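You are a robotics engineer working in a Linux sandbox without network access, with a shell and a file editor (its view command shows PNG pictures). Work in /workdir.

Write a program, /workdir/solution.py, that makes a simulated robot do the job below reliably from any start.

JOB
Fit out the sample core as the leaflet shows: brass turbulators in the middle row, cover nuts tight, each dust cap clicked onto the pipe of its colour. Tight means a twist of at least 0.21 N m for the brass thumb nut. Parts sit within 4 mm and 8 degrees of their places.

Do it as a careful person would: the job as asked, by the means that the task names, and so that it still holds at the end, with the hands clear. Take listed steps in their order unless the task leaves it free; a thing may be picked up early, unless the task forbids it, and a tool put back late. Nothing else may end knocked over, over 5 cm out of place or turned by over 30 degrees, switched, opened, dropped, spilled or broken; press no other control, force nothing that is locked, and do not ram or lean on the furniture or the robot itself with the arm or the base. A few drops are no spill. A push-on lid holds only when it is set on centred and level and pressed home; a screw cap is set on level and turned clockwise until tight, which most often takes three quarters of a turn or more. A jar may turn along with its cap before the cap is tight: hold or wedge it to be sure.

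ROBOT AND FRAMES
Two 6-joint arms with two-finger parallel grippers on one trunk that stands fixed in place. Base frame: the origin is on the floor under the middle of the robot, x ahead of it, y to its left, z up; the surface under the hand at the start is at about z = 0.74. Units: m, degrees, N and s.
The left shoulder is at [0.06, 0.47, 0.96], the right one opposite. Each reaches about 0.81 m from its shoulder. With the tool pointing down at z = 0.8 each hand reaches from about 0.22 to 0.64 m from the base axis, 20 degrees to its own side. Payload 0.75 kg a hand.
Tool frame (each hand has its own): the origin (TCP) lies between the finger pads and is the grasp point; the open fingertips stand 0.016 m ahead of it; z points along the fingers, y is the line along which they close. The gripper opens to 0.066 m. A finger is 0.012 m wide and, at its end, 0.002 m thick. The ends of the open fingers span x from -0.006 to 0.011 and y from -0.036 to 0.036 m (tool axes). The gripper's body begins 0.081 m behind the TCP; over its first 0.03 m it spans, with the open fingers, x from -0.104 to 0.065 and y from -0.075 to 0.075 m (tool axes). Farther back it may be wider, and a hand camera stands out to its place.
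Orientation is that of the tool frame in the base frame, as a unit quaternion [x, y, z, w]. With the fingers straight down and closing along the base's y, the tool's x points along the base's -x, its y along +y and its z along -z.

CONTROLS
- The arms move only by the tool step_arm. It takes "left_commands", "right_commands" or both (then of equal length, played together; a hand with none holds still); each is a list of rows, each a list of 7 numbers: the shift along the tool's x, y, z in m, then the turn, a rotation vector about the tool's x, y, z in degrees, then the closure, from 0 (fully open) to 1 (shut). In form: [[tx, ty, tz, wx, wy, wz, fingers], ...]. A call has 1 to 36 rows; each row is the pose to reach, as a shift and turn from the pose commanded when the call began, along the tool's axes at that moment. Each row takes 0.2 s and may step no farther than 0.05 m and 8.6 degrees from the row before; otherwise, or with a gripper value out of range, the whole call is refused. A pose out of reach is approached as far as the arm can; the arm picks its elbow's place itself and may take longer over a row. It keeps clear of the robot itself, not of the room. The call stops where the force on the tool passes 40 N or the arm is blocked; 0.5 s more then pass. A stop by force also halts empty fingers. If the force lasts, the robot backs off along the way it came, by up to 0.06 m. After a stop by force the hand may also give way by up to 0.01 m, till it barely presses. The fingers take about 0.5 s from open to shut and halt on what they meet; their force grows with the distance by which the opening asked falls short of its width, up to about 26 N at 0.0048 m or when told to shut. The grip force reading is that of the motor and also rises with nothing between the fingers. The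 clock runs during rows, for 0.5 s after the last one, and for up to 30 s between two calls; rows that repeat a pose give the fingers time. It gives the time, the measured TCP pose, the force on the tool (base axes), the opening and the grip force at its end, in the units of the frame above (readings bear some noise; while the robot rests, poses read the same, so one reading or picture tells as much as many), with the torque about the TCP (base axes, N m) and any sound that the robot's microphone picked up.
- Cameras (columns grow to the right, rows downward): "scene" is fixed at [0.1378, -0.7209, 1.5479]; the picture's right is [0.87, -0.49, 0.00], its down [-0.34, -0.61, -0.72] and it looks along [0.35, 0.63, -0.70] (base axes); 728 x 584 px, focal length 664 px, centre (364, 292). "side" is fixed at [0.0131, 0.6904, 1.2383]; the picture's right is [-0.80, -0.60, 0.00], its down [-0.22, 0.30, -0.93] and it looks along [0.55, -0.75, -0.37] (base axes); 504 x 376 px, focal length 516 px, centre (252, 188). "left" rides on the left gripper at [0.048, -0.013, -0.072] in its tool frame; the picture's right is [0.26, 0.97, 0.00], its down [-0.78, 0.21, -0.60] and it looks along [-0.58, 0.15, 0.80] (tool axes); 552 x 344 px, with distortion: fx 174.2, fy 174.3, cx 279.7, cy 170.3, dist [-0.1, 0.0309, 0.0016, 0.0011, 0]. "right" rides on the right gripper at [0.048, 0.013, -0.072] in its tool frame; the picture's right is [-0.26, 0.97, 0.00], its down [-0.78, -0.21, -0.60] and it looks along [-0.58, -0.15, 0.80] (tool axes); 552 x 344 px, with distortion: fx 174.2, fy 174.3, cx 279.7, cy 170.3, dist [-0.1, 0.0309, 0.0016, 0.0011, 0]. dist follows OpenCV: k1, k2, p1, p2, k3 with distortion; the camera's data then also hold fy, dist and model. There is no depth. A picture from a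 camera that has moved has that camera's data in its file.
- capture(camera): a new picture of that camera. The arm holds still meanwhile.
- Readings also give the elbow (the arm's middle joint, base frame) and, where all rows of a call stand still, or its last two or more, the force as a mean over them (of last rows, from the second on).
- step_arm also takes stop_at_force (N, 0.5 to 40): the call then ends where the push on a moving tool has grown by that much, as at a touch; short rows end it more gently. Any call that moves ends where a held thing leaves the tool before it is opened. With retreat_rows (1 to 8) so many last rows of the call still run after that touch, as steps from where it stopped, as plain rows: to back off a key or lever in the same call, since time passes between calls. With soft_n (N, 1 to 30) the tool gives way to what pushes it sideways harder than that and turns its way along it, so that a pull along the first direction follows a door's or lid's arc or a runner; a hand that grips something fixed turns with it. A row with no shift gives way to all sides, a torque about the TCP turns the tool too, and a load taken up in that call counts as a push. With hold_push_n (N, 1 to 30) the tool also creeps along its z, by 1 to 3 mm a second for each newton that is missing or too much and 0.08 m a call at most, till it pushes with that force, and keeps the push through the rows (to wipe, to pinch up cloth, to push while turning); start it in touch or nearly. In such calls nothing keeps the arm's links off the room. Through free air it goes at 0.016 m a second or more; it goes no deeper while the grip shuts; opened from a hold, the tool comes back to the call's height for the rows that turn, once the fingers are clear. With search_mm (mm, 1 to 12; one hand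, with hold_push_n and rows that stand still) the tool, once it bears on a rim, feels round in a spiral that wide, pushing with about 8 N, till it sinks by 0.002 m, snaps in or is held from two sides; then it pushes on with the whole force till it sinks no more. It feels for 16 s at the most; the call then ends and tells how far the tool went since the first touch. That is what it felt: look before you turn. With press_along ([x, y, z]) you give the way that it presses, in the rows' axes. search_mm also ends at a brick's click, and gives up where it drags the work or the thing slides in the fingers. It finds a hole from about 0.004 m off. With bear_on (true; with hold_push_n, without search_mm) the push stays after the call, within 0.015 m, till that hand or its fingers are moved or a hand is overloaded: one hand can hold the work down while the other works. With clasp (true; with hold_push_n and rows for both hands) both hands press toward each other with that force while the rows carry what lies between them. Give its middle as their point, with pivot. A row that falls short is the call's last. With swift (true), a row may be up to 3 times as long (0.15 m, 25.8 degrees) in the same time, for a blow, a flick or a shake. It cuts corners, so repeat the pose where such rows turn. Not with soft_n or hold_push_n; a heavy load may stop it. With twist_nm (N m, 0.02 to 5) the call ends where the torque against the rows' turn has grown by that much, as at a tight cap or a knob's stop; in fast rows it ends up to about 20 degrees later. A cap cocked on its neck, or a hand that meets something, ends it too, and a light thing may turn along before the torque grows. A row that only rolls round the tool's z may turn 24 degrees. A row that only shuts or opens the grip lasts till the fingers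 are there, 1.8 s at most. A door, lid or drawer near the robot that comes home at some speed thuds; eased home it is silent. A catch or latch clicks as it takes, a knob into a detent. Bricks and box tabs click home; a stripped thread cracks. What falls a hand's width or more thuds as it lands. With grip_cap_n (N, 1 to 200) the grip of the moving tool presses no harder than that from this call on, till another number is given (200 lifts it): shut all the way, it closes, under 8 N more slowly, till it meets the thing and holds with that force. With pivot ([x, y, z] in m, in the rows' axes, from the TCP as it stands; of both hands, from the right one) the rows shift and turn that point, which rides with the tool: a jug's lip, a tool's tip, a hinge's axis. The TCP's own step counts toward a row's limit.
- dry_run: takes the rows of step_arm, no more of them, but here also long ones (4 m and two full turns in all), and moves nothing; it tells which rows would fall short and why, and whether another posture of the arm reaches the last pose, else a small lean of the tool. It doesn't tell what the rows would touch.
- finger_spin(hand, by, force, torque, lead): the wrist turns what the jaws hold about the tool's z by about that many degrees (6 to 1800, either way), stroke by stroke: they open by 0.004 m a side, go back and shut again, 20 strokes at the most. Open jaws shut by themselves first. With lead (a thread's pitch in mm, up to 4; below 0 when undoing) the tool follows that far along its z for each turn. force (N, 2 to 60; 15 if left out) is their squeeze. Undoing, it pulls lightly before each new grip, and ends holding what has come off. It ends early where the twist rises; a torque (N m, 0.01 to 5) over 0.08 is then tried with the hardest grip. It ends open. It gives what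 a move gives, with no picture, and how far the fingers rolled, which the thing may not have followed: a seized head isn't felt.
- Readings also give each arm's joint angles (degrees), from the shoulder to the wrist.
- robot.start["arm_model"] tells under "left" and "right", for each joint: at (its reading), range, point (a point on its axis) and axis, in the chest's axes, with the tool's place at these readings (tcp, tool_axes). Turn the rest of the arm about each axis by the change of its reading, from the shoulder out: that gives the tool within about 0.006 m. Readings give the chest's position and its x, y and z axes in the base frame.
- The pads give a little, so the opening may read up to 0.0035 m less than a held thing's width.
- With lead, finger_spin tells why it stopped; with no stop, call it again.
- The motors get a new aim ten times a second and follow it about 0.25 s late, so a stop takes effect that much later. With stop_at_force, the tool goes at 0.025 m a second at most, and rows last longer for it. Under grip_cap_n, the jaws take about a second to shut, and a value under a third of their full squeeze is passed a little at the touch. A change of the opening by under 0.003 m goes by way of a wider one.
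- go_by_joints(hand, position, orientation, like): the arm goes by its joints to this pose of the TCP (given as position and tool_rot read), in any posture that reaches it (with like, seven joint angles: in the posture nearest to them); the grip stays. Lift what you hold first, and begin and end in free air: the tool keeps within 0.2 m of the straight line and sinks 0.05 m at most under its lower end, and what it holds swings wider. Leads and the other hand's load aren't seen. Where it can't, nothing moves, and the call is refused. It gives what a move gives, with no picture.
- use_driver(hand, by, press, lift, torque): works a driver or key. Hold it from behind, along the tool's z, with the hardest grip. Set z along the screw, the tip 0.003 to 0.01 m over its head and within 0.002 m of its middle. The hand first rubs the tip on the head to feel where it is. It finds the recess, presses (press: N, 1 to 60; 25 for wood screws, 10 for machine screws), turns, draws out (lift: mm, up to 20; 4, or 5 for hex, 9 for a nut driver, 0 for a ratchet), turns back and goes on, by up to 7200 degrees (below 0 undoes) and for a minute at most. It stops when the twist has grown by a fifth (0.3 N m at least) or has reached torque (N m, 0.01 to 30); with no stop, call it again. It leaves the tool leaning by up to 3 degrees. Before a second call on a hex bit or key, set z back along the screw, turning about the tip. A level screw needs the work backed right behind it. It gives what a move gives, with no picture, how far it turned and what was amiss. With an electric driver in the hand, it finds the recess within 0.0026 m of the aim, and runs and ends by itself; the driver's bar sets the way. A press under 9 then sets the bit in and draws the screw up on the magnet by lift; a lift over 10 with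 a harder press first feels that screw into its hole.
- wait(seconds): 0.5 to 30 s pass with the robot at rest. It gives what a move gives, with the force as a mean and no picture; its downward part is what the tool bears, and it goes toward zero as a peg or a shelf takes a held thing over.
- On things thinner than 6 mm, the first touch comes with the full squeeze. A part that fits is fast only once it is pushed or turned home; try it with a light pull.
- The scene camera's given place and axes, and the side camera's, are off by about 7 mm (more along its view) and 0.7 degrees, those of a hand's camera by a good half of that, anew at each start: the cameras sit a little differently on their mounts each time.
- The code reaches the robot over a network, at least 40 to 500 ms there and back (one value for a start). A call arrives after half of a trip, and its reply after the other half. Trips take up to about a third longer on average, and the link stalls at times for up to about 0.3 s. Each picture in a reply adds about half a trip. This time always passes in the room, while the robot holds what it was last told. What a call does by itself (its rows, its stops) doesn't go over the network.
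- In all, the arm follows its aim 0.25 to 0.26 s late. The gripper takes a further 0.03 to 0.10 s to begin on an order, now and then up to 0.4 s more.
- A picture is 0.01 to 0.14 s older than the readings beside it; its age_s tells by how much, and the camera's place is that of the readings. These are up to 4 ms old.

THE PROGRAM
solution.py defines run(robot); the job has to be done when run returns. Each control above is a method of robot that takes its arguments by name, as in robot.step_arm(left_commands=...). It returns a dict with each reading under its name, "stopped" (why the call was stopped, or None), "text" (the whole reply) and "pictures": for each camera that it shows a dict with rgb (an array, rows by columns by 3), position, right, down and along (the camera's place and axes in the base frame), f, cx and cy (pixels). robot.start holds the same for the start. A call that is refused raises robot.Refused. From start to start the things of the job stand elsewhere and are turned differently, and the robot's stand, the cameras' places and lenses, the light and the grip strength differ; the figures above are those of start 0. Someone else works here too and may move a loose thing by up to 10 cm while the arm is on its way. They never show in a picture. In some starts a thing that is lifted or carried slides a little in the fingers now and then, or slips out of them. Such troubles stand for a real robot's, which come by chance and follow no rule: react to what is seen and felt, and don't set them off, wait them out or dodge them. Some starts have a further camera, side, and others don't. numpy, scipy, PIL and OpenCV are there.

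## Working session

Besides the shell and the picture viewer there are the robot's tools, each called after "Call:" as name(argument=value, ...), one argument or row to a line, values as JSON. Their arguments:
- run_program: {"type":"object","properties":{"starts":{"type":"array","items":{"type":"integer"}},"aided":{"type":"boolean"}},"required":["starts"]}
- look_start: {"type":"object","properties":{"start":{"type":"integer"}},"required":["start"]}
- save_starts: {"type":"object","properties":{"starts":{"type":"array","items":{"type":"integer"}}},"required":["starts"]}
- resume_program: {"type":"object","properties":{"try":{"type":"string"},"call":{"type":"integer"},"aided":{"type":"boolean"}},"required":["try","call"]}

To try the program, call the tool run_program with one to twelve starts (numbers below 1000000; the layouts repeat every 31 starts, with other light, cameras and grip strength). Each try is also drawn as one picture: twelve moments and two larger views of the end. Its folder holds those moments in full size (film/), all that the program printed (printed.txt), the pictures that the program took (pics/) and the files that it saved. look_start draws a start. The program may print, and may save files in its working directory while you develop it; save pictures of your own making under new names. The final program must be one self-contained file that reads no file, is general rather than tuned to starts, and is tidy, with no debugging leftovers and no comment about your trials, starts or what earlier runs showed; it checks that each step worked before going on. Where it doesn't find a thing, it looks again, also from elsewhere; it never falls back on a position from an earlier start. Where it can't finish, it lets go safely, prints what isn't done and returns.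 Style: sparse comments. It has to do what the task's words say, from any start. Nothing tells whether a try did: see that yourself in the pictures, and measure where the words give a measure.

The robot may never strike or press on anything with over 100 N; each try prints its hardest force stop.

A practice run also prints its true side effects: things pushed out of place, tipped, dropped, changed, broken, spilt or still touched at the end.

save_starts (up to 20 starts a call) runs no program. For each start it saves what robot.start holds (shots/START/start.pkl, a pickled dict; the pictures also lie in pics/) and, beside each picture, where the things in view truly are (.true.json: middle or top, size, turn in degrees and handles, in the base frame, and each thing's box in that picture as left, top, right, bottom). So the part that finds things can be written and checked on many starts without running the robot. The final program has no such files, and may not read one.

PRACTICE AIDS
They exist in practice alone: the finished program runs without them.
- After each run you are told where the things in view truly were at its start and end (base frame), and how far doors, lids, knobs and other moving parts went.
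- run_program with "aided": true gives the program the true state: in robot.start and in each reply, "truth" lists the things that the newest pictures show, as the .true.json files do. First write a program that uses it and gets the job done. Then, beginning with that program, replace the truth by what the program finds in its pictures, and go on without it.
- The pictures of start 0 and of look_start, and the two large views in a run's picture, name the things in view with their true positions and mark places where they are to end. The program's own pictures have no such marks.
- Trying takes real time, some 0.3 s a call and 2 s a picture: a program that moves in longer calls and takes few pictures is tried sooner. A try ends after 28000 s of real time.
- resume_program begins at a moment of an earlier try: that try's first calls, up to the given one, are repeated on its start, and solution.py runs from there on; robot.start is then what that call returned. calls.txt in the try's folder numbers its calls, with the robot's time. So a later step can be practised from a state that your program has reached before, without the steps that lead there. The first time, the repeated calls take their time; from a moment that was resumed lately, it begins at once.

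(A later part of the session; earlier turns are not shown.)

```bash
cd /workdir && cat src/a_geo.py src/b_view.py
```

```text
"""Fits out the sample core: turbulators, gasket, cover, thumb nuts and dust caps.

The joints are soft and the readings are off, so every grasp and every seating is steered by
the hand's camera: edge models of the parts are fitted to its pictures.
"""
import contextlib
import copy
import functools

import cv2
import numpy as np
from scipy.spatial import ConvexHull, KDTree
from scipy.spatial.transform import Rotation

MM = 1e-3
DEG = np.pi / 180
TURN = 2 * np.pi
X, Y, Z = np.eye(3)


class Trouble(Exception):
    """A step did not work out."""


class Slipped(Trouble):
    """A part has left the fingers, or was not where they closed."""


# ---------------------------------------------------------------- frames

def rot(w):
    return cv2.Rodrigues(np.asarray(w, float))[0]


def rotvec(R):
    return Rotation.from_matrix(R).as_rotvec()


def squared_up(M):
    u, _, v = np.linalg.svd(np.asarray(M, float))
    return u @ v


def frame(p=(0, 0, 0), R=np.eye(3)):
    T = np.eye(4)
    T[:3, :3], T[:3, 3] = R, p
    return T


def flat(p, yaw=0.0):
    return frame(p, rot(Z * yaw))


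def inv(T):
    return frame(-T[:3, :3].T @ T[:3, 3], T[:3, :3].T)


def put(T, P):
    return np.asarray(P, float) @ T[:3, :3].T + T[:3, 3]


def twist(x):
    return frame(x[:3], rot(x[3:]))


def untwist(T):
    return np.r_[T[:3, 3], rotvec(T[:3, :3])]


def shifted(T, d):
    return frame(T[:3, 3] + d, T[:3, :3])


def yaw_of(T):
    return np.arctan2(T[1, 0], T[0, 0])


def levelled(T):
    return flat(T[:3, 3], yaw_of(T))


def tilt_of(T):
    return np.arccos(np.clip(T[2, 2], -1, 1))


def wrap(a, period=2 * np.pi):
    return (a + period / 2) % period - period / 2


def unit(v):
    return v / np.maximum(np.linalg.norm(v, axis=-1, keepdims=True), 1e-12)


def norm(v):
    return float(np.linalg.norm(v))


def heading(a):
    return np.array([np.cos(a), np.sin(a), 0.0])


def leaning(azimuth, lean):
    """Tool axes: fingers down, leaning toward the azimuth, closing level, camera underneath."""
    return rot(Z * azimuth) @ rot(-Y * lean) @ np.diag([-1.0, 1, -1])


def sigmas(shift, turn):
    return np.r_[np.ones(3) * shift, np.ones(3) * turn]


# ---------------------------------------------------------------- pictures and edge fitting

LIGHT, WARM, GREEN, RED, BLUE, YELLOW, ANY = range(7)
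HUES = np.array([[0.3, 0.4, 0.3], [1.0, -0.6, -0.4], [-1.0, 1.0, 0.0], [1.0, -1.0, 0.0],
                 [-0.5, -0.5, 1.0], [0.7, 0.3, -1.0], [0, 0, 0]], np.float32)


def logs(light):
    return np.log(light + 0.006) / 2.2


def fallen(step, hue, fall):
    """How much of the expected fall in hue a step in colour shows."""
    size = np.linalg.norm(step @ HUES[:3].T * np.float32([1, 2, 2]), axis=-1) if np.any(hue == ANY) else 0
    return np.where(hue == ANY, size, np.sum(step * HUES[hue], -1)) / fall


class View:
    """One picture, with its lens and its camera's place: as read, and as best known."""

    def __init__(self, pic):
        self.rgb = np.ascontiguousarray(pic["rgb"])
        self.read = frame(pic["position"], squared_up(np.transpose([pic["right"], pic["down"], pic["along"]])))
        self.pose = self.read
        self.f = np.array([pic["f"], pic.get("fy", pic["f"])], float)
        self.c = np.array([pic["cx"], pic["cy"]], float) - 0.5
        self.dist = np.array(pic.get("dist", np.zeros(5)), float)
        self.size = np.array(self.rgb.shape[1::-1])
        self.hidden = np.zeros(self.rgb.shape[:2], np.uint8)
        self.light = (self.rgb.astype(np.float32) / 255) ** 2.2
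        self.softened = logs(cv2.GaussianBlur(self.light, (0, 0), 0.6))

    def project(self, P):
        z = np.maximum(P[..., 2], 1e-3)
        x, y = np.clip(P[..., 0] / z, -3, 3), np.clip(P[..., 1] / z, -3, 3)
        k1, k2, p1, p2, k3 = self.dist
        r = x * x + y * y
        g = 1 + r * (k1 + r * (k2 + r * k3))
        bent = np.stack([x * g + 2 * p1 * x * y + p2 * (r + 2 * x * x),
                         y * g + p1 * (r + 2 * y * y) + 2 * p2 * x * y], -1)
        return bent * self.f + self.c

    def rays(self, uv):
        K = np.array([[self.f[0], 0, self.c[0]], [0, self.f[1], self.c[1]], [0, 0, 1]])
        uv = np.asarray(uv, float)
        n = cv2.undistortPointsIter(uv.reshape(-1, 1, 2), K, self.dist, None, None, (3, 40, 1e-8))
        return np.concatenate([n.reshape(uv.shape), np.ones(uv.shape[:-1] + (1,))], -1)

    def sees(self, uv, margin=3):
        inside = np.all((uv > margin) & (uv < self.size - 1 - margin), -1)
        i = np.clip(np.rint(uv).astype(int), 0, self.size - 1)
        return inside & (self.hidden[i[..., 1], i[..., 0]] == 0)

    def hide(self, P, margin=1):
        """Marks as hidden what lies behind the hull of these points (camera frame)."""
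        uv = np.clip(self.project(P[P[:, 2] > 2 * MM]), -2000, 2000)
        if len(uv) > 2:
            hull = cv2.convexHull(np.rint(uv * 8).astype(np.int32))
            cv2.fillConvexPoly(self.hidden, hull, 1, shift=3)
            cv2.polylines(self.hidden, [hull], True, 1, 2 * margin + 1, shift=3)

    def sample(self, uv, picture=None):
        m = uv.reshape(len(uv), -1, 2).astype(np.float32)
        got = cv2.remap(self.light if picture is None else picture, m, None, cv2.INTER_LINEAR,
                        borderMode=cv2.BORDER_REPLICATE)
        return got.reshape(uv.shape[:-1] + (3,))

    def plan_view(self, T, half, step):
        """The plane z = 0 of T (in the camera's frame) seen square on; rows run along its x."""
        xs, ys = (np.arange(-h, h + step / 2, step) for h in half)
        grid = np.stack(np.broadcast_arrays(xs[:, None], ys[None, :], 0.0), -1)
        uv = self.project(put(T, grid))
        return self.sample(uv), self.sees(uv, 1), grid


class Edges:
    """Points on a model's outlines, each with its tangent, its outward side and the hue that falls there."""

    def __init__(self):
        self.parts = []

    def add(self, P, tangent, out, hue, fall, tag=0):
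        n = len(P)
        if n:
            self.parts.append(np.column_stack([P, np.broadcast_to(tangent, (n, 3)), np.broadcast_to(out, (n, 3)),
                                               np.full(n, hue), np.full(n, fall), np.full(n, tag)]))

    def line(self, a, b, out, hue, fall, step=5 * MM, tag=0):
        a, b = np.asarray(a, float), np.asarray(b, float)
        n = max(2, int(norm(b - a) / step))
        self.add(a + (np.arange(n)[:, None] + 0.5) / n * (b - a), unit(b - a), out, hue, fall, tag)

    def circle(self, centre, radius, hue, fall, n=20, facing=None, tag=0):
        a = (np.arange(n) + 0.5) * 2 * np.pi / n
        out = np.column_stack([np.cos(a), np.sin(a), np.zeros(n)])
        if facing is not None:
            out = out[out @ unit(facing * (X + Y)) > 0.15]
        self.add(np.asarray(centre) + radius * out, np.cross(Z, out), out, hue, fall, tag)

    def slab(self, eye, half, low, high, hue, fall, step=5 * MM, window=False, tag=0):
        """The outline of a flat box, or of a window in one, seen from above."""
        for out, along, d, w in ((X, Y, *half), (-X, Y, *half), (Y, X, *half[::-1]), (-Y, X, *half[::-1])):
            near = (eye @ out > d) != window
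            mid = d * out + (low if near else high) * Z
            ends = (w - 2 * MM) * along
            self.line(mid - ends, mid + ends, -out if window else out, hue, fall, step, tag)

    def done(self):
        e = np.vstack(self.parts)
        self.P, self.tangent, self.out = e[:, :3], e[:, 3:6], e[:, 6:9]
        self.hue, self.fall, self.tag = e[:, 9].astype(int), e[:, 10], e[:, 11].astype(int)
        return self


class Fit:
    """A model's pose in the camera's frame, and how much of its outline was found."""

    def __init__(self, T, found, shown, tag, rms, cov):
        self.T, self.found, self.shown, self.tag, self.rms, self.cov = T, found, shown, tag, rms, cov
        self.count = int(found.sum())
        self.share = self.count / max(int(shown.sum()), 1)


def edges_of(model, T):
    return model(inv(T)[:3, 3]).done()


def find_edges(view, T, e, reach):
    """Looks across each model edge for the nearest fitting step in its hue."""
    P = put(T, e.P)
    uv = view.project(P)
    along = unit(view.project(P + 1e-4 * e.tangent @ T[:3, :3].T) - uv)
    across = np.column_stack([-along[:, 1], along[:, 0]])
    across *= np.sign(np.sum(across * (view.project(P + 1e-4 * e.out @ T[:3, :3].T) - uv), 1))[:, None]
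    shown = view.sees(uv) & view.sees(uv + 1.5 * across) & view.sees(uv - 1.5 * across) & (P[:, 2] > 0.01)
    s = np.arange(-np.ceil(reach) - 4, np.ceil(reach) + 4.1, 0.5)
    line = uv[:, None] + s[:, None] * across[:, None]
    light = sum(view.sample(line + k * along[:, None]) for k in (-0.8, 0, 0.8)) / 3
    c = logs(light)
    drop = np.zeros(c.shape[:2])
    drop[:, 3:-3] = fallen((c[:, :-6] + c[:, 1:-5] + c[:, 2:-4] - c[:, 4:-2] - c[:, 5:-1] - c[:, 6:]) / 3,
                           e.hue[:, None], e.fall[:, None])
    peak = (drop >= np.roll(drop, 1, 1)) & (drop > np.roll(drop, -1, 1)) & (drop > 0.2) & (np.abs(s) < reach + 1)
    merit = np.minimum(drop, 1.0) * np.exp(-0.5 * (s / (0.8 * reach)) ** 2) * peak
    k, rows = merit.argmax(1), np.arange(len(P))
    offset = s[k]
    for _ in range(2):  # the edge lies where the light is halfway between that of its two sides
        mid = np.rint((offset - s[0]) / 0.5).astype(int)
        near = light[rows[:, None], np.clip(mid[:, None] + np.arange(-5, 6), 0, len(s) - 1)]
        a, b = near[:, :2].mean(1), near[:, -2:].mean(1)
        w = np.where(e.hue[:, None] == ANY, unit(logs(a) - logs(b)), HUES[e.hue]) / ((a + b) / 2 + 0.006)
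        span = np.sum((a - b) * w, 1)
        part = np.einsum("nsc,nc->ns", near[:, 2:-2] - b[:, None], w) / np.where(abs(span) > 1e-3, span, 1)[:, None]
        offset = np.clip(s[0] + 0.5 * (mid + np.clip(part, 0, 1).sum(1) - 3.5), s[k] - 1.5, s[k] + 1.5)
    found = shown & (merit[rows, k] > 0) & view.sees(uv + offset[:, None] * across)
    return uv + offset[:, None] * across, across, np.minimum(drop[rows, k], 1.0) * found, shown


def refine(view, model, T, sigma, reaches=(5, 3, 2, 1.5), prior=None):
    """Gauss-Newton fit of a model's pose to the edges in a picture; sigma is how well the prior is known."""
    prior = T if prior is None else prior
    sigma = np.maximum(sigma, 1e-7)
    for reach in reaches:
        e = edges_of(model, T)
        target, across, strength, shown = find_edges(view, T, e, reach)
        for scale in (0.5 * reach, 0.3 * reach, 0.25 * reach):
            uv = view.project(put(T, e.P))
            miss = np.sum((target - uv) * across, 1)
            J = np.column_stack([np.sum((view.project(put(T @ twist(d), e.P)) - uv) * across, 1) / 1e-6
                                 for d in np.eye(6) * 1e-6])
            w = strength / (1 + (miss / scale) ** 2) ** 2 / (0.5 + 0.5 * scale) ** 2
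            H = J.T @ (J * w[:, None]) + np.diag(sigma ** -2.0)
            T = T @ twist(np.linalg.solve(H, J.T @ (w * miss) + untwist(inv(T) @ prior) / sigma ** 2))
    miss = np.sum((target - view.project(put(T, e.P))) * across, 1)
    found = (strength > 0.25) & (np.abs(miss) < 0.9)
    rms = float(np.sqrt(np.mean(miss[found] ** 2))) if found.any() else 9.0
    return Fit(T, found, shown, e.tag, rms, np.linalg.inv(H))


def contrast(view, e, T, moves, gap, pick=slice(None)):
    """How well each of a model's edge points lies on an edge of the picture, for many moves of a pose."""
    P = np.stack([e.P[pick] - gap * e.out[pick], e.P[pick] + gap * e.out[pick]]).reshape(-1, 3)
    R = T[:3, :3] @ Rotation.from_rotvec(moves[:, 3:]).as_matrix()
    Q = P.astype(np.float32) @ R.transpose(0, 2, 1).astype(np.float32) + put(T, moves[:, :3])[:, None]
    uv = view.project(Q).reshape(len(moves), 2, -1, 2)
    value = view.sample(uv, view.softened)
    gain = fallen(value[:, 0] - value[:, 1], e.hue[pick], e.fall[pick])
    gain = np.where(e.hue[pick] == ANY, np.tanh(gain), np.clip(gain, -0.5, 1))
    return np.where(view.sees(uv, 1).all(1), gain, 0.25)


def search(view, model, T, draw, gap=2.5 * MM, count=700, rounds=5):
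    """Coarse search: poses drawn about T are bred toward the best contrast across the model's edges."""
    rng = np.random.default_rng(0)
    e = edges_of(model, T)
    uv = view.project(put(T, e.P))
    pick = np.flatnonzero(np.all((uv > -40) & (uv < view.size + 40), 1))
    if len(pick) < 8:
        return T
    pick = rng.permutation(pick)[:140]
    z = rng.normal(size=(3 * count, draw.shape[1]))
    z[0] = 0
    for k in range(rounds):
        score = contrast(view, e, T, z @ draw.T, gap, pick).sum(1) - 0.5 * np.sum(z * z, 1)
        best = z[np.argsort(-score)[:max(3, 24 >> k)]]
        z = best[rng.integers(len(best), size=count)] + rng.normal(size=(count, z.shape[1])) * 0.3 * 0.62 ** k
        z[:len(best)] = best
    return T @ twist(draw @ best[0])


def match(view, model, T, sigma, gap, count=300):
    """The best pose near T for a model whose edges may have any hue, and how clear its outline is there."""
    T = search(view, model, T, np.diag(sigma), gap, count)
    return T, float(contrast(view, edges_of(model, T), T, np.zeros((1, 6)), gap).mean())


def spread(T, sigma, swing):
    """Columns that span where a thing may appear: its own doubt, and the camera's swinging about the hand."""
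    R, p = T[:3, :3], T[:3, 3] - 0.09 * Z
    return np.column_stack([np.diag(sigma)] + [swing * np.r_[R.T @ np.cross(a, p), R.T @ a] for a in np.eye(3)])


def appears(view, model, T, share=0.5):
    """Where a level thing that is expected at T appears to lie from the arm's present posture."""
    T = inv(view.pose) @ T
    T = search(view, model, T, spread(T, sigmas(2.5 * MM, DEG) * (1, 1, 1, 0.1, 0.1, 1), 0.3 * DEG), 1.5 * MM, 400)
    fit = refine(view, model, T, sigmas(4 * MM, 0.5 * DEG), (3, 2, 1.5))
    return view.pose @ fit.T if fit.count > 60 and fit.share > share else None


def scan(view, model, centre, half, yaws, gap=4 * MM, step=2.5 * MM, keep=4):
    """Slides a flat model over a level patch of the room and gives its likeliest places."""
    pad = int(0.14 / step)
    light, seen, grid = view.plan_view(inv(view.pose) @ frame(centre), np.add(half, pad * step), step)
    hues = logs(cv2.GaussianBlur(light, (0, 0), 0.8)) @ HUES.T
    hues[~seen] = np.nan
    hues = np.ascontiguousarray(hues.transpose(2, 0, 1))
    rows, cols = np.subtract(seen.shape, 2 * pad)
    best, turn = np.full((rows, cols), -1e9), np.zeros((rows, cols))
    for yaw in yaws:
        e = edges_of(model, flat(-Z, yaw))
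        pick = np.flatnonzero(np.abs(e.P[:, 2]) < 5 * MM)
        score = np.zeros((rows, cols), np.float32)
        for n in pick[::1 + len(pick) // 110]:
            (a, b), (c, d) = (pad + np.rint(put(flat(0, yaw), e.P[n] + g * e.out[n])[:2] / step).astype(int)
                              for g in (-gap, gap))
            gain = (hues[e.hue[n], a:a + rows, b:b + cols] - hues[e.hue[n], c:c + rows, d:d + cols]) / e.fall[n]
            score += np.nan_to_num(np.clip(gain, -0.5, 1), nan=0.1)
        turn[score > best] = yaw
        best = np.maximum(best, score)
    places = []
    for _ in range(keep):
        i, j = np.unravel_index(best.argmax(), best.shape)
        places.append(flat(centre + grid[i + pad, j + pad], turn[i, j]))
        best[max(i - 5, 0):i + 6, max(j - 5, 0):j + 6] = -1e9
    return places


def tone(view, P):
    uv = view.project(put(inv(view.pose), P))
    seen = view.sees(uv, 1)
    return np.median(logs(view.sample(uv[seen][None]))[0] @ HUES.T, 0) if seen.mean() > 0.4 else None


def spots(view, hue, centre, half, keep=8):
    """Where a level patch of the room shows small spots of a hue."""
    light, seen, grid = view.plan_view(inv(view.pose) @ frame(centre), half, 2 * MM)
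    value = logs(light) @ HUES[hue]
    value = np.where(seen, value - np.median(value[seen] if seen.any() else 0), 0).astype(np.float32)
    score = cv2.GaussianBlur(value, (0, 0), 3) - cv2.GaussianBlur(value, (0, 0), 9)
    peaks = np.argwhere((score == cv2.dilate(score, np.ones((9, 9)))) & (score > 0.08))
    return [centre + grid[i, j] for i, j in sorted(peaks, key=lambda peak: -score[tuple(peak)])[:keep]]
```

```bash
cd /workdir && cat src/c_parts.py
```

```text
# ---------------------------------------------------------------- the parts' shapes

TABLE = 0.74
SHEET = TABLE + 0.072
HALF_SHEET = (0.062, 0.100)
BACK_ROW = [np.array([0.032, 0.038 * k, 0]) for k in (-1.5, -0.5, 0.5, 1.5)]
MIDDLE_ROW = [np.array([0.0, 0.038 * k, 0]) for k in (-1, 0, 1)]
FRONT_ROW = [hole * (-1, 1, 1) for hole in BACK_ROW]
TUBES = BACK_ROW + MIDDLE_ROW + FRONT_ROW
TUBE_RADIUS = 10.4 * MM


def core_model(eye):
    e = Edges()
    for n, hole in enumerate(TUBES):
        e.circle(hole, TUBE_RADIUS, LIGHT, -0.6, 20, tag=n)
    e.slab(eye, HALF_SHEET, -3 * MM, 0, WARM, 0.2, tag=-1)
    return e


SLOTS = [np.array([0.046 * i, 0.040 * j, 0]) for i in (-1.5, -0.5, 0.5, 1.5) for j in (-1, 0, 1)]
HALF_RACK = (0.092, 0.070)
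HALF_TAB, TAB, BLADE = 14 * MM, 14 * MM, 66 * MM
STUDS = [0.085 * Y, -0.085 * Y]
STUD = 36 * MM
PIPES = [np.array([0, 0.135, 0.003]), np.array([0, -0.135, 0.003])]
PIPE_RADIUS, BAND = 8 * MM, 25 * MM


def rack_model(eye):
    e = Edges()
    for n, slot in enumerate(SLOTS):
        e.circle(slot, 10.5 * MM, LIGHT, -0.4, 16, tag=n)
    for out, along, d, w in ((X, Y, *HALF_RACK), (-X, Y, *HALF_RACK), (Y, X, *HALF_RACK[::-1]), (-Y, X, *HALF_RACK[::-1])):
        if eye @ out < d:
            e.line(d * out - (w - 4 * MM) * along, d * out + (w - 4 * MM) * along, out, WARM, 0.25, tag=-1)
    return e


def blade_model(eye):
    """A turbulator's blade, half a turn of twist below the tab's foot."""
    e = Edges()
    u = np.linspace(0.22, 0.95, 36)
    turn = 185 * DEG * u * u * (3 - 2 * u)
    for side in (-1, 1):
        out = side * np.column_stack([np.cos(turn), np.sin(turn), 0 * u])
        P = out * np.interp(u, (0.82, 1), (9.1 * MM, 4 * MM))[:, None] + (1.5 * MM - BLADE * u[:, None]) * Z
        tangent, sight = unit(np.gradient(P, axis=0)), unit(P - eye)
        e.add(P, tangent, unit(np.cross(tangent, sight)), ANY, 0.25)
    return e


def tab_model(eye):
    e = Edges()
    across = unit(np.cross(X, TAB * Z - eye))
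    for side in (-1, 1):
        top = TAB * Z + side * 0.9 * MM * across
        e.line(top - 13 * MM * X, top + 13 * MM * X, side * across, ANY, 0.25, 1.5 * MM)
        end = side * HALF_TAB * X
        e.line(end + MM * Z, end + (TAB - MM) * Z, unit(np.cross(Z, end - eye)), ANY, 0.25, 1.5 * MM)
    return e


GASKET, HALF_WINDOW, STAND = 2 * MM, (0.050, 0.0737), 16 * MM
COVER, HALF_COVER = 25 * MM, (0.060, 0.100)
NOZZLE, NOZZLE_RADIUS = 24 * MM, 22 * MM
NUT, KNURL, NUT_RADIUS = 15 * MM, 10.5 * MM, 13.8 * MM
CAP, CAP_RADIUS = 17 * MM, 11.2 * MM


def gasket_model(eye):
    e = Edges()
    e.slab(eye, HALF_SHEET, -GASKET, 0, GREEN, 0.25, 4 * MM)
    e.slab(eye, HALF_WINDOW, -GASKET, 0, GREEN, 0.25, 4 * MM, window=True)
    for stud in STUDS:
        e.circle(stud - GASKET / 2 * Z, 4.2 * MM, GREEN, -0.25, 12, tag=1)
    return e


def cover_model(eye, hue=WARM):
    e = Edges()
    e.slab(eye, HALF_COVER, -COVER, 0, hue, 0.2, 4 * MM)
    for out, along, d, w in ((X, Y, *HALF_COVER), (Y, X, *HALF_COVER[::-1])):
        if abs(eye @ out) > d + 0.02:
            out = out * np.sign(eye @ out)
            e.line(d * out - (w - 2 * MM) * along, d * out + (w - 2 * MM) * along, out, LIGHT, 0.2, 4 * MM, tag=2)
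    corners = np.array([(i * HALF_COVER[0], j * HALF_COVER[1], 0) for i in (-1, 1) for j in (-1, 1)])
    sideways = unit(np.cross(Z, corners - eye)) @ eye
    for n, side in ((sideways.argmax(), 1), (sideways.argmin(), -1)) if norm(eye[:2]) > 0.12 else ():
        e.line(corners[n] - 2 * MM * Z, corners[n] - (COVER - 2 * MM) * Z, side * unit(np.cross(Z, corners[n] - eye)),
               hue, 0.2, 2 * MM, tag=3)
    for stud in STUDS:
        e.circle(stud, 4.9 * MM, LIGHT, -0.5, 14, tag=1)
    if eye[2] > NOZZLE + 0.02:
        e.circle(NOZZLE * Z, 19 * MM, LIGHT, -0.4, 30, tag=4)
    e.circle(0 * Z, NOZZLE_RADIUS, LIGHT, -0.2, 30, eye, tag=5)
    return e


def covered_model(eye):
    """The seated cover, and the pipe at its nearer end."""
    e = cover_model(eye, ANY)
    for pipe in PIPES:
        if eye @ unit(pipe * Y) > 0.09:
            e.circle(pipe - (GASKET + COVER) * Z, PIPE_RADIUS, ANY, 0.25, 40, tag=6)
    return e


def ring(radius, n=18):
    return radius * np.array([heading(a) for a in (np.arange(n) + 0.5) * TURN / n])


def drum_outline(eye, radius, low, high):
    """Points on the outline of a cylinder about z, and their tangents."""
    out = ring(1.0, int(TURN * radius / (2.2 * MM)))
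    lines = [np.column_stack([radius * out + z * Z, np.cross(Z, out)])[(out @ eye > radius) != (end * (eye[2] - z) > 0)]
             for z, end in ((low, -1), (high, 1))]
    if norm(eye[:2]) > max(radius, 0.15 * norm(eye)):
        for side in (-1, 1):
            flank = radius * rot(Z * side * np.arccos(radius / norm(eye[:2]))) @ unit(eye * (X + Y))
            lines += [np.r_[flank + z * Z, Z] for z in np.arange(low + MM, high - 0.5 * MM, 2.1 * MM)]
    return np.hsplit(np.vstack(lines), 2)


class Round:
    """The shape and colour of a nut or a cap; its frame is in its top face."""

    def __init__(self, name, hue, drums, bores):
        self.name, self.hue, self.drums, self.bores = name, hue, drums, bores
        self.radius, self.wall, self.height = drums[0][0], -drums[0][1], -drums[-1][1]
        self.rims = np.vstack([ring(radius) + z * Z for radius, *ends in drums for z in ends])

    def inside(self, P):
        return np.any([(np.hypot(P[..., 0], P[..., 1]) < radius) & (P[..., 2] > low) & (P[..., 2] < high)
                       for radius, low, high in self.drums], 0)

    def model(self, eye):
        e = Edges()
        for radius, low, high in self.drums:
            P, tangent = drum_outline(eye, radius, low, high)
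            sight = unit(P - eye)
            out = unit(np.cross(tangent, sight))
            out *= np.sign(np.sum(out * (P - (low + high) / 2 * Z), 1))[:, None]
            clear = ~self.inside(P + 0.5 * MM * out + np.linspace(-0.03, 0.03, 61)[:, None, None] * sight).any(0)
            e.add(P[clear], tangent[clear], out[clear], self.hue, 0.4)
        for radius, z, end in self.bores:
            if end * (eye[2] - z) > 0.25 * norm(eye):
                e.circle(z * Z, radius, LIGHT, -0.4, 16, tag=1)
        return e

    def colours(self, view, p):
        """Whether a picture shows its colour at a point."""
        own, around = tone(view, p + ring(6.5 * MM)), tone(view, p + ring(26 * MM))
        if own is None or around is None:
            return False
        red, blue, yellow = (own - around)[[RED, BLUE, YELLOW]]
        return self.hue == (RED if red > 0.6 else BLUE if blue > 0.42 else YELLOW if yellow > 0.18 and red > 0.08 else None)


THUMB_NUT = Round("thumb nut", YELLOW, [(NUT_RADIUS, -KNURL, 0), (9.6 * MM, -NUT, -KNURL)],
                  [(4.45 * MM, 0, 1), (4.7 * MM, -NUT, -1)])
RED_CAP, BLUE_CAP = (Round(name, hue, [(CAP_RADIUS, -CAP, 0)], [(8.3 * MM, 0.8 * MM - CAP, -1)])
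                     for name, hue in (("red cap", RED), ("blue cap", BLUE)))


class Loose:
    """A nut or a cap on the table, tipped toward a heading by so many quarter turns."""

    def __init__(self, kind, p, yaw=0.0, turns=0):
        self.kind, self.yaw, self.turns = kind, yaw, turns
        self.p = np.r_[p[:2], TABLE + (kind.height - kind.wall / 2, kind.radius, kind.wall / 2)[turns]]
        self.tip = rot(turns * TURN / 4 * Y)
        self.T = flat(self.p, yaw) @ frame(R=self.tip) @ frame(kind.wall / 2 * Z)

    def block(self):
        kind = self.kind
        if self.turns == 1:
            return block(flat(self.p, self.yaw), (kind.height / 2, kind.radius), kind.radius, MM)
        return block(flat([*self.p[:2], TABLE]), (0, 0), kind.height, kind.radius)

    def veiled(self, eye, blocks):
        """How much of it the obstacles hide from an eye."""
        P = self.p + ring(self.kind.radius, 10)
        lines = P + np.linspace(0, 1, 20)[:, None, None] * (eye - P)
        return np.mean(gaps(lines.reshape(-1, 3), blocks).reshape(20, -1).min(0) < 2 * MM)

    def fitted(self, view):
        """Where a picture shows it if it lies this way, and the fit."""
        doubt = (np.array([[3 * MM, 3 * MM, 1.4 * MM], [1e-3, 1e-3, 0.35 if self.turns == 1 else 1e-3]]) @ abs(self.tip)).ravel()
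        T = search(view, self.kind.model, inv(view.pose) @ self.T, np.diag(0.7 * doubt), 1.6 * MM, 80, 4)
        fit = refine(view, self.kind.model, T, doubt, (3, 2, 1.5))
        T = view.pose @ fit.T
        return Loose(self.kind, put(T, -self.kind.wall / 2 * Z), np.arctan2(-T[0, 1], T[1, 1]), self.turns), fit

    def sight(self, view, lead):
        """How the part lies in a picture, each way being given a lead for its likelihood; None if it is not there."""
        guesses = ([Loose(self.kind, self.p, self.yaw, turns) for turns in (0, 2)]
                   + [Loose(self.kind, self.p, self.yaw + n * TURN / 8, 1) for n in range(8)])
        part, fit = max((guess.fitted(view) for guess in guesses),
                        key=lambda seen: 2 * seen[1].count - seen[1].shown.sum() + lead(seen[0]))
        return part if fit.count >= 20 and fit.share > 0.62 and self.kind.colours(view, part.p) else None

    def lies_like(self, other):
        return self.turns == other.turns and abs(wrap(self.yaw - other.yaw)) < 20 * DEG


PAD, PINCH = np.array([2.5 * MM, 0, 10 * MM]), np.array([2 * MM, 0, 14 * MM])


def finger_points(opening, side, points):
    """Points on a finger, given in mm as (x, outward from the pad, z), in the tool's frame."""
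    return (np.array(points) * MM + opening / 2 * Y) * (1, side, 1)


def fingers_model(opening):
    def model(eye):
        e = Edges()
        for side in (-1, 1):
            for ends, out, step in (([(4.1, 0.15, 15.5), (-0.2, 0.05, 15.3)], Z - side * Y, 0.8 * MM),
                                    ([(-2.6, 0.3, 12.6), (-21.9, 5.7, -40.2)], -X - side * Y, 4 * MM),
                                    ([(8.55, 3.55, 12.3), (13.1, 12.9, -9.8)], X + side * Y + Z, 2 * MM)):
                e.line(*finger_points(opening, side, ends), out, LIGHT, -0.5, step)
        return e
    return model


FINGER_HULLS = [[(-2, 0, 15.5), (6, 0, 15.5), (8, 3, 15), (-2, 3, 15), (15.5, 17.5, -20), (17, 3, -20),
                 (-26, 6, -50), (-27, 8, -58), (17, 3, -50)],
                [(15.5, 18, -22), (16, 4, -22), (18, 26, -33), (18, 5, -31), (22.5, 32, -43), (23, 6, -42),
                 (24, 33, -53), (20, 8, -68), (20, 33, -68), (-25, 8, -68), (-25, 33, -68)]]


def filled(points):
    """The points, and more along every line between two of them."""
    t = np.linspace(0, 1, 6)[:, None, None, None]
    return (points[:, None] * t + points[None] * (1 - t)).reshape(-1, 3)


@functools.cache
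def hand_cloud(opening, sign):
    """Points on the hand's surface in the tool's frame, each with the room it is to be given."""
    def rim(z, x0, x1, y0, y1):
        return [(x, y, z) for x in (x0, (x0 + x1) / 2, x1) for y in np.linspace(y0, y1, 2 + int((y1 - y0) / 9))]

    zs = np.r_[15.4:-20:-3.0, -22:-80:-6.0]
    knots = (-80, -53, -43, -20, 12, 15.4)
    sections = zip(zs, *(np.interp(zs, knots, v) for v in ((-25, -26, -23, -15, -3, -2), (22, 24, 23, 17, 8.6, 6),
                                                           (0, 0, 0, 0, 0, 0), (33, 33, 32, 20, 4.5, 3))))
    finger = [point for section in sections for point in rim(*section)]
    rest = (rim(-81, -24, 24, -75, 75) + rim(-105, -24, 24, -75, 75)
            + rim(-81, -104, -60, -25, 25) + rim(-111, -104, -60, -25, 25)
            + rim(-130, -40, 40, -40, 40) + rim(-165, -40, 40, -40, 40)
            + [(x, y - 14 * sign, z) for depth, reach in ((-70, 58), (-82, 66), (-94, 62))
               for x, y, z in rim(depth, 32, reach, -13, 13)])
    P = np.vstack([finger_points(opening, side, finger) for side in (-1, 1)] + [np.array(rest) * MM])
    return P, np.interp(P[:, 2], (-0.07, 0.012), (11 * MM, 3.5 * MM))


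def block(T, half, top, radius=0.0):
    """An obstacle that stands on the table: a box with rounded sides, up to a height above its frame."""
    return [T[0, 3], T[1, 3], yaw_of(T), half[0], half[1], radius, T[2, 3] + top]


def corners(obstacle):
    x, y, yaw, hx, hy, radius, top = obstacle
    return put(flat([x, y, 0], yaw), np.vstack([ring(radius, 8) + (i * hx, j * hy, z)
                                                for i in (-1, 1) for j in (-1, 1) for z in (TABLE, top)]))


def gaps(P, blocks, table=True):
    """How far each point is from the nearest obstacle, or from the table."""
    x, y, yaw, hx, hy, radius, top = np.array(blocks).T
    dx, dy = P[:, :1] - x, P[:, 1:2] - y
    u = np.abs(dx * np.cos(yaw) + dy * np.sin(yaw)) - hx
    v = np.abs(dy * np.cos(yaw) - dx * np.sin(yaw)) - hy
    side = np.hypot(np.maximum(u, 0), np.maximum(v, 0)) + np.minimum(np.maximum(u, v), 0) - radius
    over = P[:, 2:] - top
    gap = np.hypot(np.maximum(side, 0), np.maximum(over, 0)) + np.minimum(np.maximum(side, over), 0)
    return np.minimum(gap.min(1), P[:, 2] - TABLE) if table else side.min(1)
```

```bash
cd /workdir && cat src/d_arm.py
```

```text
# ---------------------------------------------------------------- arms

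WRIST = 0.2
STRETCH = 0.593
OPEN = 0.066
LIFTABLE = 1.33
TRUNK = 0.179
FOREARM_ROLL = 125 * DEG
FRESH, FELT, KEPT = range(3)


class Chain:
    """An arm's kinematics."""

    def __init__(self, model, chest):
        self.used = [i for i, axis in enumerate(model["axis"]) if norm(axis) > 0.5]
        self.at = np.radians(model["at"])[self.used]
        self.limits = np.radians(model["range"])[self.used]
        self.axes = unit(np.array(model["axis"])[self.used])
        self.points = np.array(model["point"])[self.used] + chest
        self.tcp = frame(chest + model["tcp"], squared_up(np.transpose(model["tool_axes"])))
        self.shoulder = self.points[1]

    def forward(self, q):
        T, axes, points = np.eye(4), [], []
        for axis, point, turn in zip(self.axes, self.points, q - self.at):
            axes.append(T[:3, :3] @ axis)
            points.append(put(T, point))
            R = rot(axis * turn)
            T = T @ frame(point - R @ point, R)
        return T @ self.tcp, np.array(axes), np.array(points)

    def misfit(self, T, q):
        now, axes, points = self.forward(q)
        return (np.r_[T[:3, 3] - now[:3, 3], rotvec(T[:3, :3] @ now[:3, :3].T)],
                np.vstack([np.cross(axes, now[:3, 3] - points).T, axes.T]))

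    def inverse(self, T, q):
        for _ in range(60):
            miss, J = self.misfit(T, q)
            if np.abs(miss).max() < 1e-6:
                return q
            step = np.linalg.solve(J.T @ J + 1e-7 * np.eye(6), J.T @ miss)
            q = q + step * min(1.0, 0.25 / np.abs(step).max())
        raise Trouble("a pose is out of reach")

    def toward(self, T, q, ease=0.1):
        """The next joint angles on a path; a nearly straight wrist gives up some turn rather than spin."""
        weight, rolls, start = sigmas(30, 1) ** 2, np.array([0, 0, 0, 1, 0, 1]), q
        for _ in range(30):
            miss, J = self.misfit(T, q)
            hold = rolls * max(0.0, ease - 0.4 * min(abs(q[4]), abs(start[4]))) ** 2 + 1e-7
            step = np.linalg.solve(J.T * weight @ J + np.diag(hold), J.T * weight @ miss + hold * (start - q))
            q = q + step * min(1.0, 0.25 / max(np.abs(step).max(), 1e-9))
            if np.abs(step).max() < 1e-6:
                break
        if norm(miss[:3]) > 2 * MM:
            raise Trouble("a pose is out of reach")
        return q

    def carry(self, q, wrist):
        """Brings the wrist to a point by the three great joints."""
        q = q.copy()
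        for _ in range(12):
            now, axes, points = self.forward(q)
            at = put(now, -WRIST * Z)
            if norm(wrist - at) < 1e-5:
                break
            step = np.linalg.solve(np.cross(axes[:3], at - points[:3]).T, wrist - at)
            q[:3] += step * min(1.0, 0.3 / np.abs(step).max())
        return q

    def posture(self, T):
        """The joint angles for a pose, with the elbow up and the forearm rolled least."""
        to, home = (put(P, -WRIST * Z) - self.shoulder for P in (T, self.tcp))
        if norm(to) > STRETCH + 0.009:
            raise Trouble("a pose is out of reach")
        q = self.at.copy()
        q[0] += wrap(np.arctan2(to[1], to[0]) - np.arctan2(home[1], home[0])) * self.axes[0, 2]
        q = self.carry(q, self.shoulder + to)
        q[3:] = 0, 0.7, 0
        q = wrap(self.inverse(T, q))
        return wrap(q * (1, 1, 1, 1, -1, 1) + np.array([0, 0, 0, np.pi, 0, np.pi])) if abs(q[3]) > FOREARM_ROLL else q


def steps_to(length, step):
    n = int(np.ceil(length / step)) if length > MM else 0
    return [length * (k + 1) / n for k in range(n)]


def between(A, B, t):
    """A pose on the way from A to B; the wrist goes straight, so it stays within reach."""
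    R = A[:3, :3] @ rot(t * rotvec(A[:3, :3].T @ B[:3, :3]))
    return frame((1 - t) * put(A, -WRIST * Z) + t * put(B, -WRIST * Z) + WRIST * R[:, 2], R)


def apart(A, B, shift, turn):
    """How many steps of this shift and turn lie between two poses."""
    d = untwist(inv(A) @ B)
    return max(norm(d[:3]) / shift, norm(d[3:]) / turn)


class Arm:
    """One arm, moved in true poses: the joints' offsets, their sag and their friction are made up for."""

    DEAD = np.array([0.012, 0.02, 0.025, 0.05, 0.05, 0.08]) * DEG
    GIVE = np.array([0.22, 0.19, 0.15, 0.7, 0.7, 4.0]) * DEG

    def __init__(self, robot, side):
        self.robot, self.side = robot, side
        self.sign = 1 if side == "left" else -1
        self.chain = Chain(robot.start["arm_model"][side], np.round(robot.start["chest position"], 2))
        self.offset, self.way, self.extra = np.zeros((3, 6))
        self.closure = self.weight = self.width = 0.0
        self.heard, self.source = "", None
        cloud = hand_cloud(OPEN, self.sign)[0]
        self.hull, self.load, self.stopped = cloud[ConvexHull(cloud).vertices], np.zeros((0, 3)), None
        self.note(robot.wait(seconds=1.0))
        view = View(robot.capture(camera=side)["pictures"][side])
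        self.mount = self.mount_read = inv(self.chain.forward(self.q)[0]) @ view.read
        self.swing_to(self.q)

    def note(self, reply):
        self.reply = reply
        read = frame(reply[self.side + "_position"], Rotation.from_quat(reply[self.side + "_tool_rot"]).as_matrix())
        self.q = self.chain.inverse(read, np.radians(reply[self.side + "_joint angles"])[self.chain.used])
        self.opening = reply[self.side + "_opening"]
        self.force = np.array(reply[self.side + "_force"])
        self.listen(reply)

    def listen(self, reply):
        self.heard += "".join(line for line in reply["text"].splitlines() if line.startswith("heard"))

    @property
    def tool(self):
        return self.chain.forward(self.q + self.offset)[0]

    def bearing(self, p):
        d = p - self.chain.shoulder
        return np.arctan2(d[1], d[0])

    def stretch(self, T):
        return norm(put(T, -WRIST * Z) - self.chain.shoulder)

    def links(self, T):
        """The elbow and the wrist in a pose, from the shoulder."""
        wrist = put(T, -WRIST * Z) - self.chain.shoulder
        up = np.arcsin(wrist[2] / norm(wrist)) + np.arccos(min(norm(wrist) / 0.606, 1))
        return 0.303 * (np.cos(up) * unit(wrist * (X + Y)) + np.sin(up) * Z), wrist

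    def strain(self, T):
        """How awkward a pose is for the arm: stretched, cramped, near the trunk, or with the wrist straight or wound up."""
        elbow, wrist = self.links(T)
        pitch = unit(np.cross(wrist - elbow, T[:3, 2]))
        pitch *= 1 if pitch @ unit(np.cross(Z, wrist)) > np.cos(FOREARM_ROLL) else -1
        bend, roll = np.degrees(np.arccos(np.clip([unit(wrist - elbow) @ T[:3, 2], pitch @ T[:3, 1]], -1, 1)))
        slope = np.degrees(np.arcsin(elbow[2] / norm(elbow)))
        room = (self.hull @ T[0, :3]).min() + T[0, 3] - TRUNK
        if norm(wrist) > STRETCH or slope < 14 or room < 0 or bend > 116 or roll > 165:
            return np.inf
        excess = ((norm(wrist) - 0.55) / 0.02, (0.28 - norm(wrist)) / 0.04, (24 - bend) / 6, (bend - 85) / 10,
                  (roll - 140) / 12, (20 - slope) / 4, (0.02 - room) / 0.01)
        return float(np.sum(np.maximum(excess, 0) ** 2))

    def burden(self, T, weight=None):
        """The moment on the shoulder in kg m. Not far past LIFTABLE it holds the arm but cannot raise it."""
        reaches = [norm(p[:2]) for p in (*self.links(T), T[:3, 3] - self.chain.shoulder)]
        return np.dot(reaches, (1.14, 1.18, 0.48 + (self.weight if weight is None else weight)))

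    def hoisted(self, T, height):
        """A pose raised by the elbow alone."""
        elbow, wrist = self.links(T)
        out = np.sqrt(norm(wrist - elbow) ** 2 - ((wrist - elbow)[2] + height) ** 2) - norm((wrist - elbow)[:2])
        return shifted(T, height * Z + out * unit(wrist * (X + Y)))

    def crowding(self, T, opening, blocks):
        """How close the hand comes to things in a pose."""
        P, room = hand_cloud(round(opening, 3), self.sign)
        share = (gaps(put(T, P), blocks) / room).min()
        return np.inf if share < 0.3 else 9 * max(1 - share, 0) ** 2

    def effort(self, T, opening, blocks):
        cost = max(self.strain(T), self.strain(shifted(T, 0.06 * Z)))
        return cost + self.crowding(T, opening, blocks) if cost < 25 else np.inf

    def face(self, p, grip, blocks, opening_of, cost_of=lambda azimuth: 0, lift=0.06):
        """The cheapest azimuth for a grip on an upright thing at a point: cost and azimuth."""
        options = []
        for turn in np.arange(-110, 111, 5) * DEG:
            azimuth = self.bearing(p) + turn
            T = flat(p, azimuth) @ grip
            cost = cost_of(azimuth) + (turn / (70 * DEG)) ** 2 + max(self.strain(T), self.strain(shifted(T, lift * Z)))
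            options.append((cost, azimuth, T))
        best = (np.inf, None)
        for cost, azimuth, T in sorted(options, key=lambda option: option[0]):
            if cost >= best[0]:
                break
            best = min(best, (cost + self.crowding(T, opening_of(azimuth), blocks), azimuth), key=lambda o: o[0])
        return best

    def look(self):
        reply = self.robot.capture(camera=self.side)
        self.listen(reply)
        view = View(reply["pictures"][self.side])
        view.q = self.q = self.chain.inverse(view.read @ inv(self.mount_read), self.q)
        view.pose = self.tool @ self.mount
        for side in (-1, 1):
            for hull in FINGER_HULLS:
                view.hide(put(inv(self.mount), filled(finger_points(self.opening, side, hull))))
        return view

    def joints(self, poses, start=None, ease=0.1):
        path = [self.q if start is None else start]
        for T in poses:
            q = self.chain.toward(T, path[-1] + self.offset, ease) - self.offset
            if np.any(np.abs(q - self.chain.limits.mean(1)) > np.ptp(self.chain.limits, axis=1) / 2 - 2 * DEG):
                raise Trouble("a joint would pass its limit")
            path.append(q)
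        return path[1:]

    def swing_to(self, aim):
        """Goes by the joints; this also makes the motors' aim known again."""
        T, like = self.chain.forward(aim)[0], np.zeros(7)
        like[self.chain.used] = np.degrees(aim)
        self.note(self.robot.go_by_joints(hand=self.side, position=T[:3, 3].tolist(), like=like.tolist(),
                                          orientation=Rotation.from_matrix(T[:3, :3]).as_quat().tolist()))
        self.aim = aim

    def send(self, aims, closure=None, **options):
        """Plays the motors' aims, with more rows wherever a step is too long."""
        self.closure = self.closure if closure is None else float(np.clip(closure, 0, 1))
        steps, last = [], self.aim
        for aim in aims:
            n = 1 + int(apart(self.chain.forward(last)[0], self.chain.forward(aim)[0], 0.044, 7.8 * DEG))
            steps += [last + (aim - last) * (k + 1) / n for k in range(n)]
            last = aim
        for first in range(0, len(steps), 36):
            poses, back = [self.chain.forward(q)[0] for q in steps[first:first + 36]], inv(self.chain.forward(self.aim)[0])
            rows = [(untwist(back @ T) / sigmas(1, DEG)).tolist() + [self.closure] for T in poses]
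            self.note(self.robot.step_arm(**{self.side + "_commands": rows}, **options))
            self.stopped = self.reply["stopped"]
            if self.stopped:
                self.swing_to(self.q + self.lag(self.q)[0])
                break
            self.aim = self.chain.inverse(poses[-1], self.q)
        if len(self.load) and ("left the tool" in (self.stopped or "") or not self.spans(self.width)):
            raise Slipped("a part slipped from the %s hand" % self.side)

    def spans(self, width):
        """Whether the shut fingers have something of about this width between them."""
        return self.opening > 0.25 * MM and abs(self.opening - width) < 6 * MM

    def lag(self, q):
        """How far each motor trails its aim by the weight it bears, and by friction against the way it turns."""
        T = self.chain.forward(q)[0]
        out, load = norm(self.links(T)[1][:2]), self.weight * norm((T[:3, 3] - self.chain.shoulder)[:2])
        return (np.array([0, 0.26 - 3.69 * out - 2.4 * load, -0.35 - 1.2 * load, 0, -0.3 - load, 0]) * DEG,
                np.array([0.13, 0.22 + 1.65 * out + 0.6 * load, 0.25, 0.08, 0.08, 0.08]) * DEG)

    def give(self, q, force):
        """How far past its place each soft joint is to be aimed for the pads to press down with a force."""
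        T, axes, points = self.chain.forward(q + self.offset)
        return -force * self.GIVE * np.cross(axes, put(T, PAD) - points)[:, 2]

    def follow(self, path, closure=None, hold=2, lag=FRESH, press=0.0, **options):
        """Goes through the joint angles; each motor is aimed ahead by its lag: as reckoned, as felt now, or as before."""
        if lag != KEPT:
            sag, band = self.lag(self.q)
            self.extra = (self.aim - self.q - sag - self.way * band) * (lag == FELT)
        at, aim, aims = self.q, self.aim, []
        for last, goal in zip([self.q] + path, path):
            brisk = max(0.7, 14 * (1.47 - self.burden(self.chain.forward(last)[0]))) * DEG
            n = 1 + int(max(last[1] - goal[1], 0) / brisk)
            for q in np.linspace(last, goal, n + 1)[1:]:
                moves = np.abs(q - at) > self.DEAD
                self.way = np.where(moves, np.sign(q - at), self.way)
                sag, band = self.lag(q)
                aim = np.where(moves, q + sag + self.extra + self.way * band + self.give(q, press), aim)
                at = np.where(moves, q, at)
                aims.append(aim)
        self.send(aims + [aim] * hold, closure, **options)

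    def go(self, *goals, pace=0.035, **options):
        """Goes straight by way of the goals."""
        poses, last = [], self.tool
        for goal in goals:
            n = 1 + int(apart(last, goal, pace, min(7.5 * DEG, pace / 0.2)))
            poses += [between(last, goal, (k + 1) / n) for k in range(n)]
            last = goal
        self.follow(self.joints(poses), **options)

    def creep(self, shift, pace=0.006, hold=1, **options):
        """Shifts the tool a little, with the motors' lag taken as it is now."""
        self.go(shifted(self.tool, shift), pace=pace, hold=hold, lag=FELT, **options)

    def push(self, force):
        """Presses down where the tool is."""
        (sag, band), give = self.lag(self.q), self.give(self.q, force)
        self.way = np.clip(give / band, -1, 1)
        aim = self.q + sag + self.way * band + give
        self.send([(self.aim + aim) / 2, aim, aim])

    def settle(self, point, target, heights, within=0.5 * MM, tries=3):
        """Lowers a point of the tool onto the vertical through a target, step by step."""
        for height in heights:
            self.creep((target + height * Z - put(self.tool, point)) * (0.75, 0.75, 0.85))
        for _ in range(tries):
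            miss = target + heights[-1] * Z - put(self.tool, point)
            if norm(miss[:2]) < within and miss[2] > -1.5 * MM:
                break
            self.creep(0.75 * np.r_[miss[:2], min(miss[2], -0.4 * MM)])
        return put(self.tool, point) - target

    def dock(self, goal, points, heights, within=0.5 * MM, tries=4):
        """Lowers the tool toward a pose, step by step, until these points of it lie over their places."""
        for n, height in enumerate(list(heights) + [heights[-1]] * tries):
            miss = put(goal, points) + height * Z - put(self.tool, points)
            rise = miss[:, 2].mean()
            if n >= len(heights) and np.linalg.norm(miss[:, :2], axis=1).max() < within and rise > -1.5 * MM:
                break
            step = between(self.tool, shifted(goal, (height - max(rise + 0.4 * MM, 0)) * Z), 0.8)
            if self.weight and self.burden(step) > LIFTABLE:
                step = shifted(step, min(0.0, 0.55 * (self.joints([step])[0] - self.q)[1]) * Z)
            self.go(step, pace=0.006, hold=1, lag=FELT)
        return put(self.tool, points) - put(goal, points)

    def lowest(self, T):
        return put(T, np.vstack([self.hull, self.load]))[:, 2].min()

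    def travel(self, goal, floor, opening=None):
        """Rises, crosses by the joints with the hand and its load above a floor, and sinks to the goal."""
        closure = None if opening is None else 1 - opening / OPEN
        here, last = self.tool, self.chain.posture(goal) - self.offset
        rise = self.joints([shifted(here, h * Z) for h in steps_to(floor - self.lowest(here), 0.03)], None, 0.25)
        sink = self.joints([shifted(goal, h * Z) for h in steps_to(floor - self.lowest(goal), 0.025)], last, 0.25)
        start, (end, *sink) = (rise or [self.q])[-1], sink[::-1] + [last]
        n = 1 + int(max(np.abs((end - start) / np.radians([5, 6, 8, 12, 8, 12]))))
        cross = []
        for q in np.linspace(start, end, n + 1)[1:] + self.offset:
            T = self.chain.forward(q)[0]
            cross.append(self.chain.carry(q, put(T, -WRIST * Z) + max(0.0, floor - self.lowest(T)) * Z) - self.offset)
        if rise and closure is not None:
            self.follow(rise, hold=0)
            rise = []
        self.follow(rise + cross + sink, closure)
        if self.stopped:
            raise Trouble("the %s arm was stopped on its way" % self.side)

    def grip(self, opening, rows=2, **options):
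        self.send([self.aim] * rows, 1 - opening / OPEN, **options)

    def take(self, T, points, width):
        """Shuts the fingers on a part at T, and gives its pose in the tool's frame."""
        self.grip(0, rows=5)
        if not self.spans(width):
            raise Slipped("the %s hand missed a part" % self.side)
        held = inv(self.tool) @ T
        self.load, self.width, self.source = put(held, points), width, self.tool
        return held

    def let_go(self, opening, rise=0.0):
        self.load, self.weight = self.load[:0], 0.0
        self.grip(opening, rows=3)
        if rise:
            self.go(shifted(self.tool, rise * Z), pace=0.012)


class Survey:
    """Finds the core's place, the joints' offsets and the cameras' mounts from sightings of core and fingers."""

    def __init__(self, arms):
        self.arms = arms
        self.core = None
        self.sightings = []
        self.mounts = {arm: np.zeros(6) for arm in arms}

    def add(self, arm, q, fit):
        """A sighting of the core, or of the fingers where q is None."""
        weight = np.linalg.inv(0.3 * fit.cov + np.diag(sigmas(0.25 * MM, 0.1 * DEG) ** 2))
        self.sightings.append((arm, q, fit.T, weight))
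        for _ in range(3 if len(self.sightings) < 30 else 1):
            self.improve()

    def improve(self):
        sigma = np.r_[1, 1, 0.1 * MM, 1, np.tile(np.r_[np.array([1.5, 1, 1, 3, 3, 4]) * DEG,
                                                         2.5 * MM, 2.5 * MM, 4.5 * MM, [0.4 * DEG] * 3], 2)]
        state = np.concatenate([[0, 0, 0 if self.core is None else self.core[2, 3] - SHEET, 0]]
                               + [np.r_[arm.offset, self.mounts[arm]] for arm in self.arms])
        H, g = np.diag(sigma ** -2.0), -state / sigma ** 2
        for arm, q, seen, weight in self.sightings:
            J, at = np.zeros((6, len(state))), 4 + 12 * self.arms.index(arm)
            T = inv(arm.mount)
            if q is not None:
                tool, axes, points = arm.chain.forward(q + arm.offset)
                T = T @ inv(tool) @ self.core
                back = self.core[:3, :3].T
                J[:3, :3], J[5, 3] = back, 1
                J[:, at:at + 6] = -np.vstack([back @ np.cross(axes, self.core[:3, 3] - points).T, back @ axes.T])
            back = T[:3, :3].T
            J[:3, at + 6:at + 9] = J[3:, at + 9:at + 12] = -back
            J[:3, at + 9:at + 12] = -back @ np.cross(np.eye(3), T[:3, 3]).T
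            miss = untwist(inv(seen) @ T)
            trust = 1 / (1 + miss @ weight @ miss / 50) if len(self.sightings) > 14 else 1
            H += trust * J.T @ weight @ J
            g -= trust * J.T @ weight @ miss
        step = np.linalg.solve(H, g)
        if self.core is not None:
            self.core = flat(self.core[:3, 3] + step[:3], yaw_of(self.core) + step[3])
        for arm, d in zip(self.arms, step[4:].reshape(-1, 12)):
            arm.offset = arm.offset + d[:6]
            self.mounts[arm] = self.mounts[arm] + d[6:]
            arm.mount = arm.mount_read @ twist(self.mounts[arm])
```

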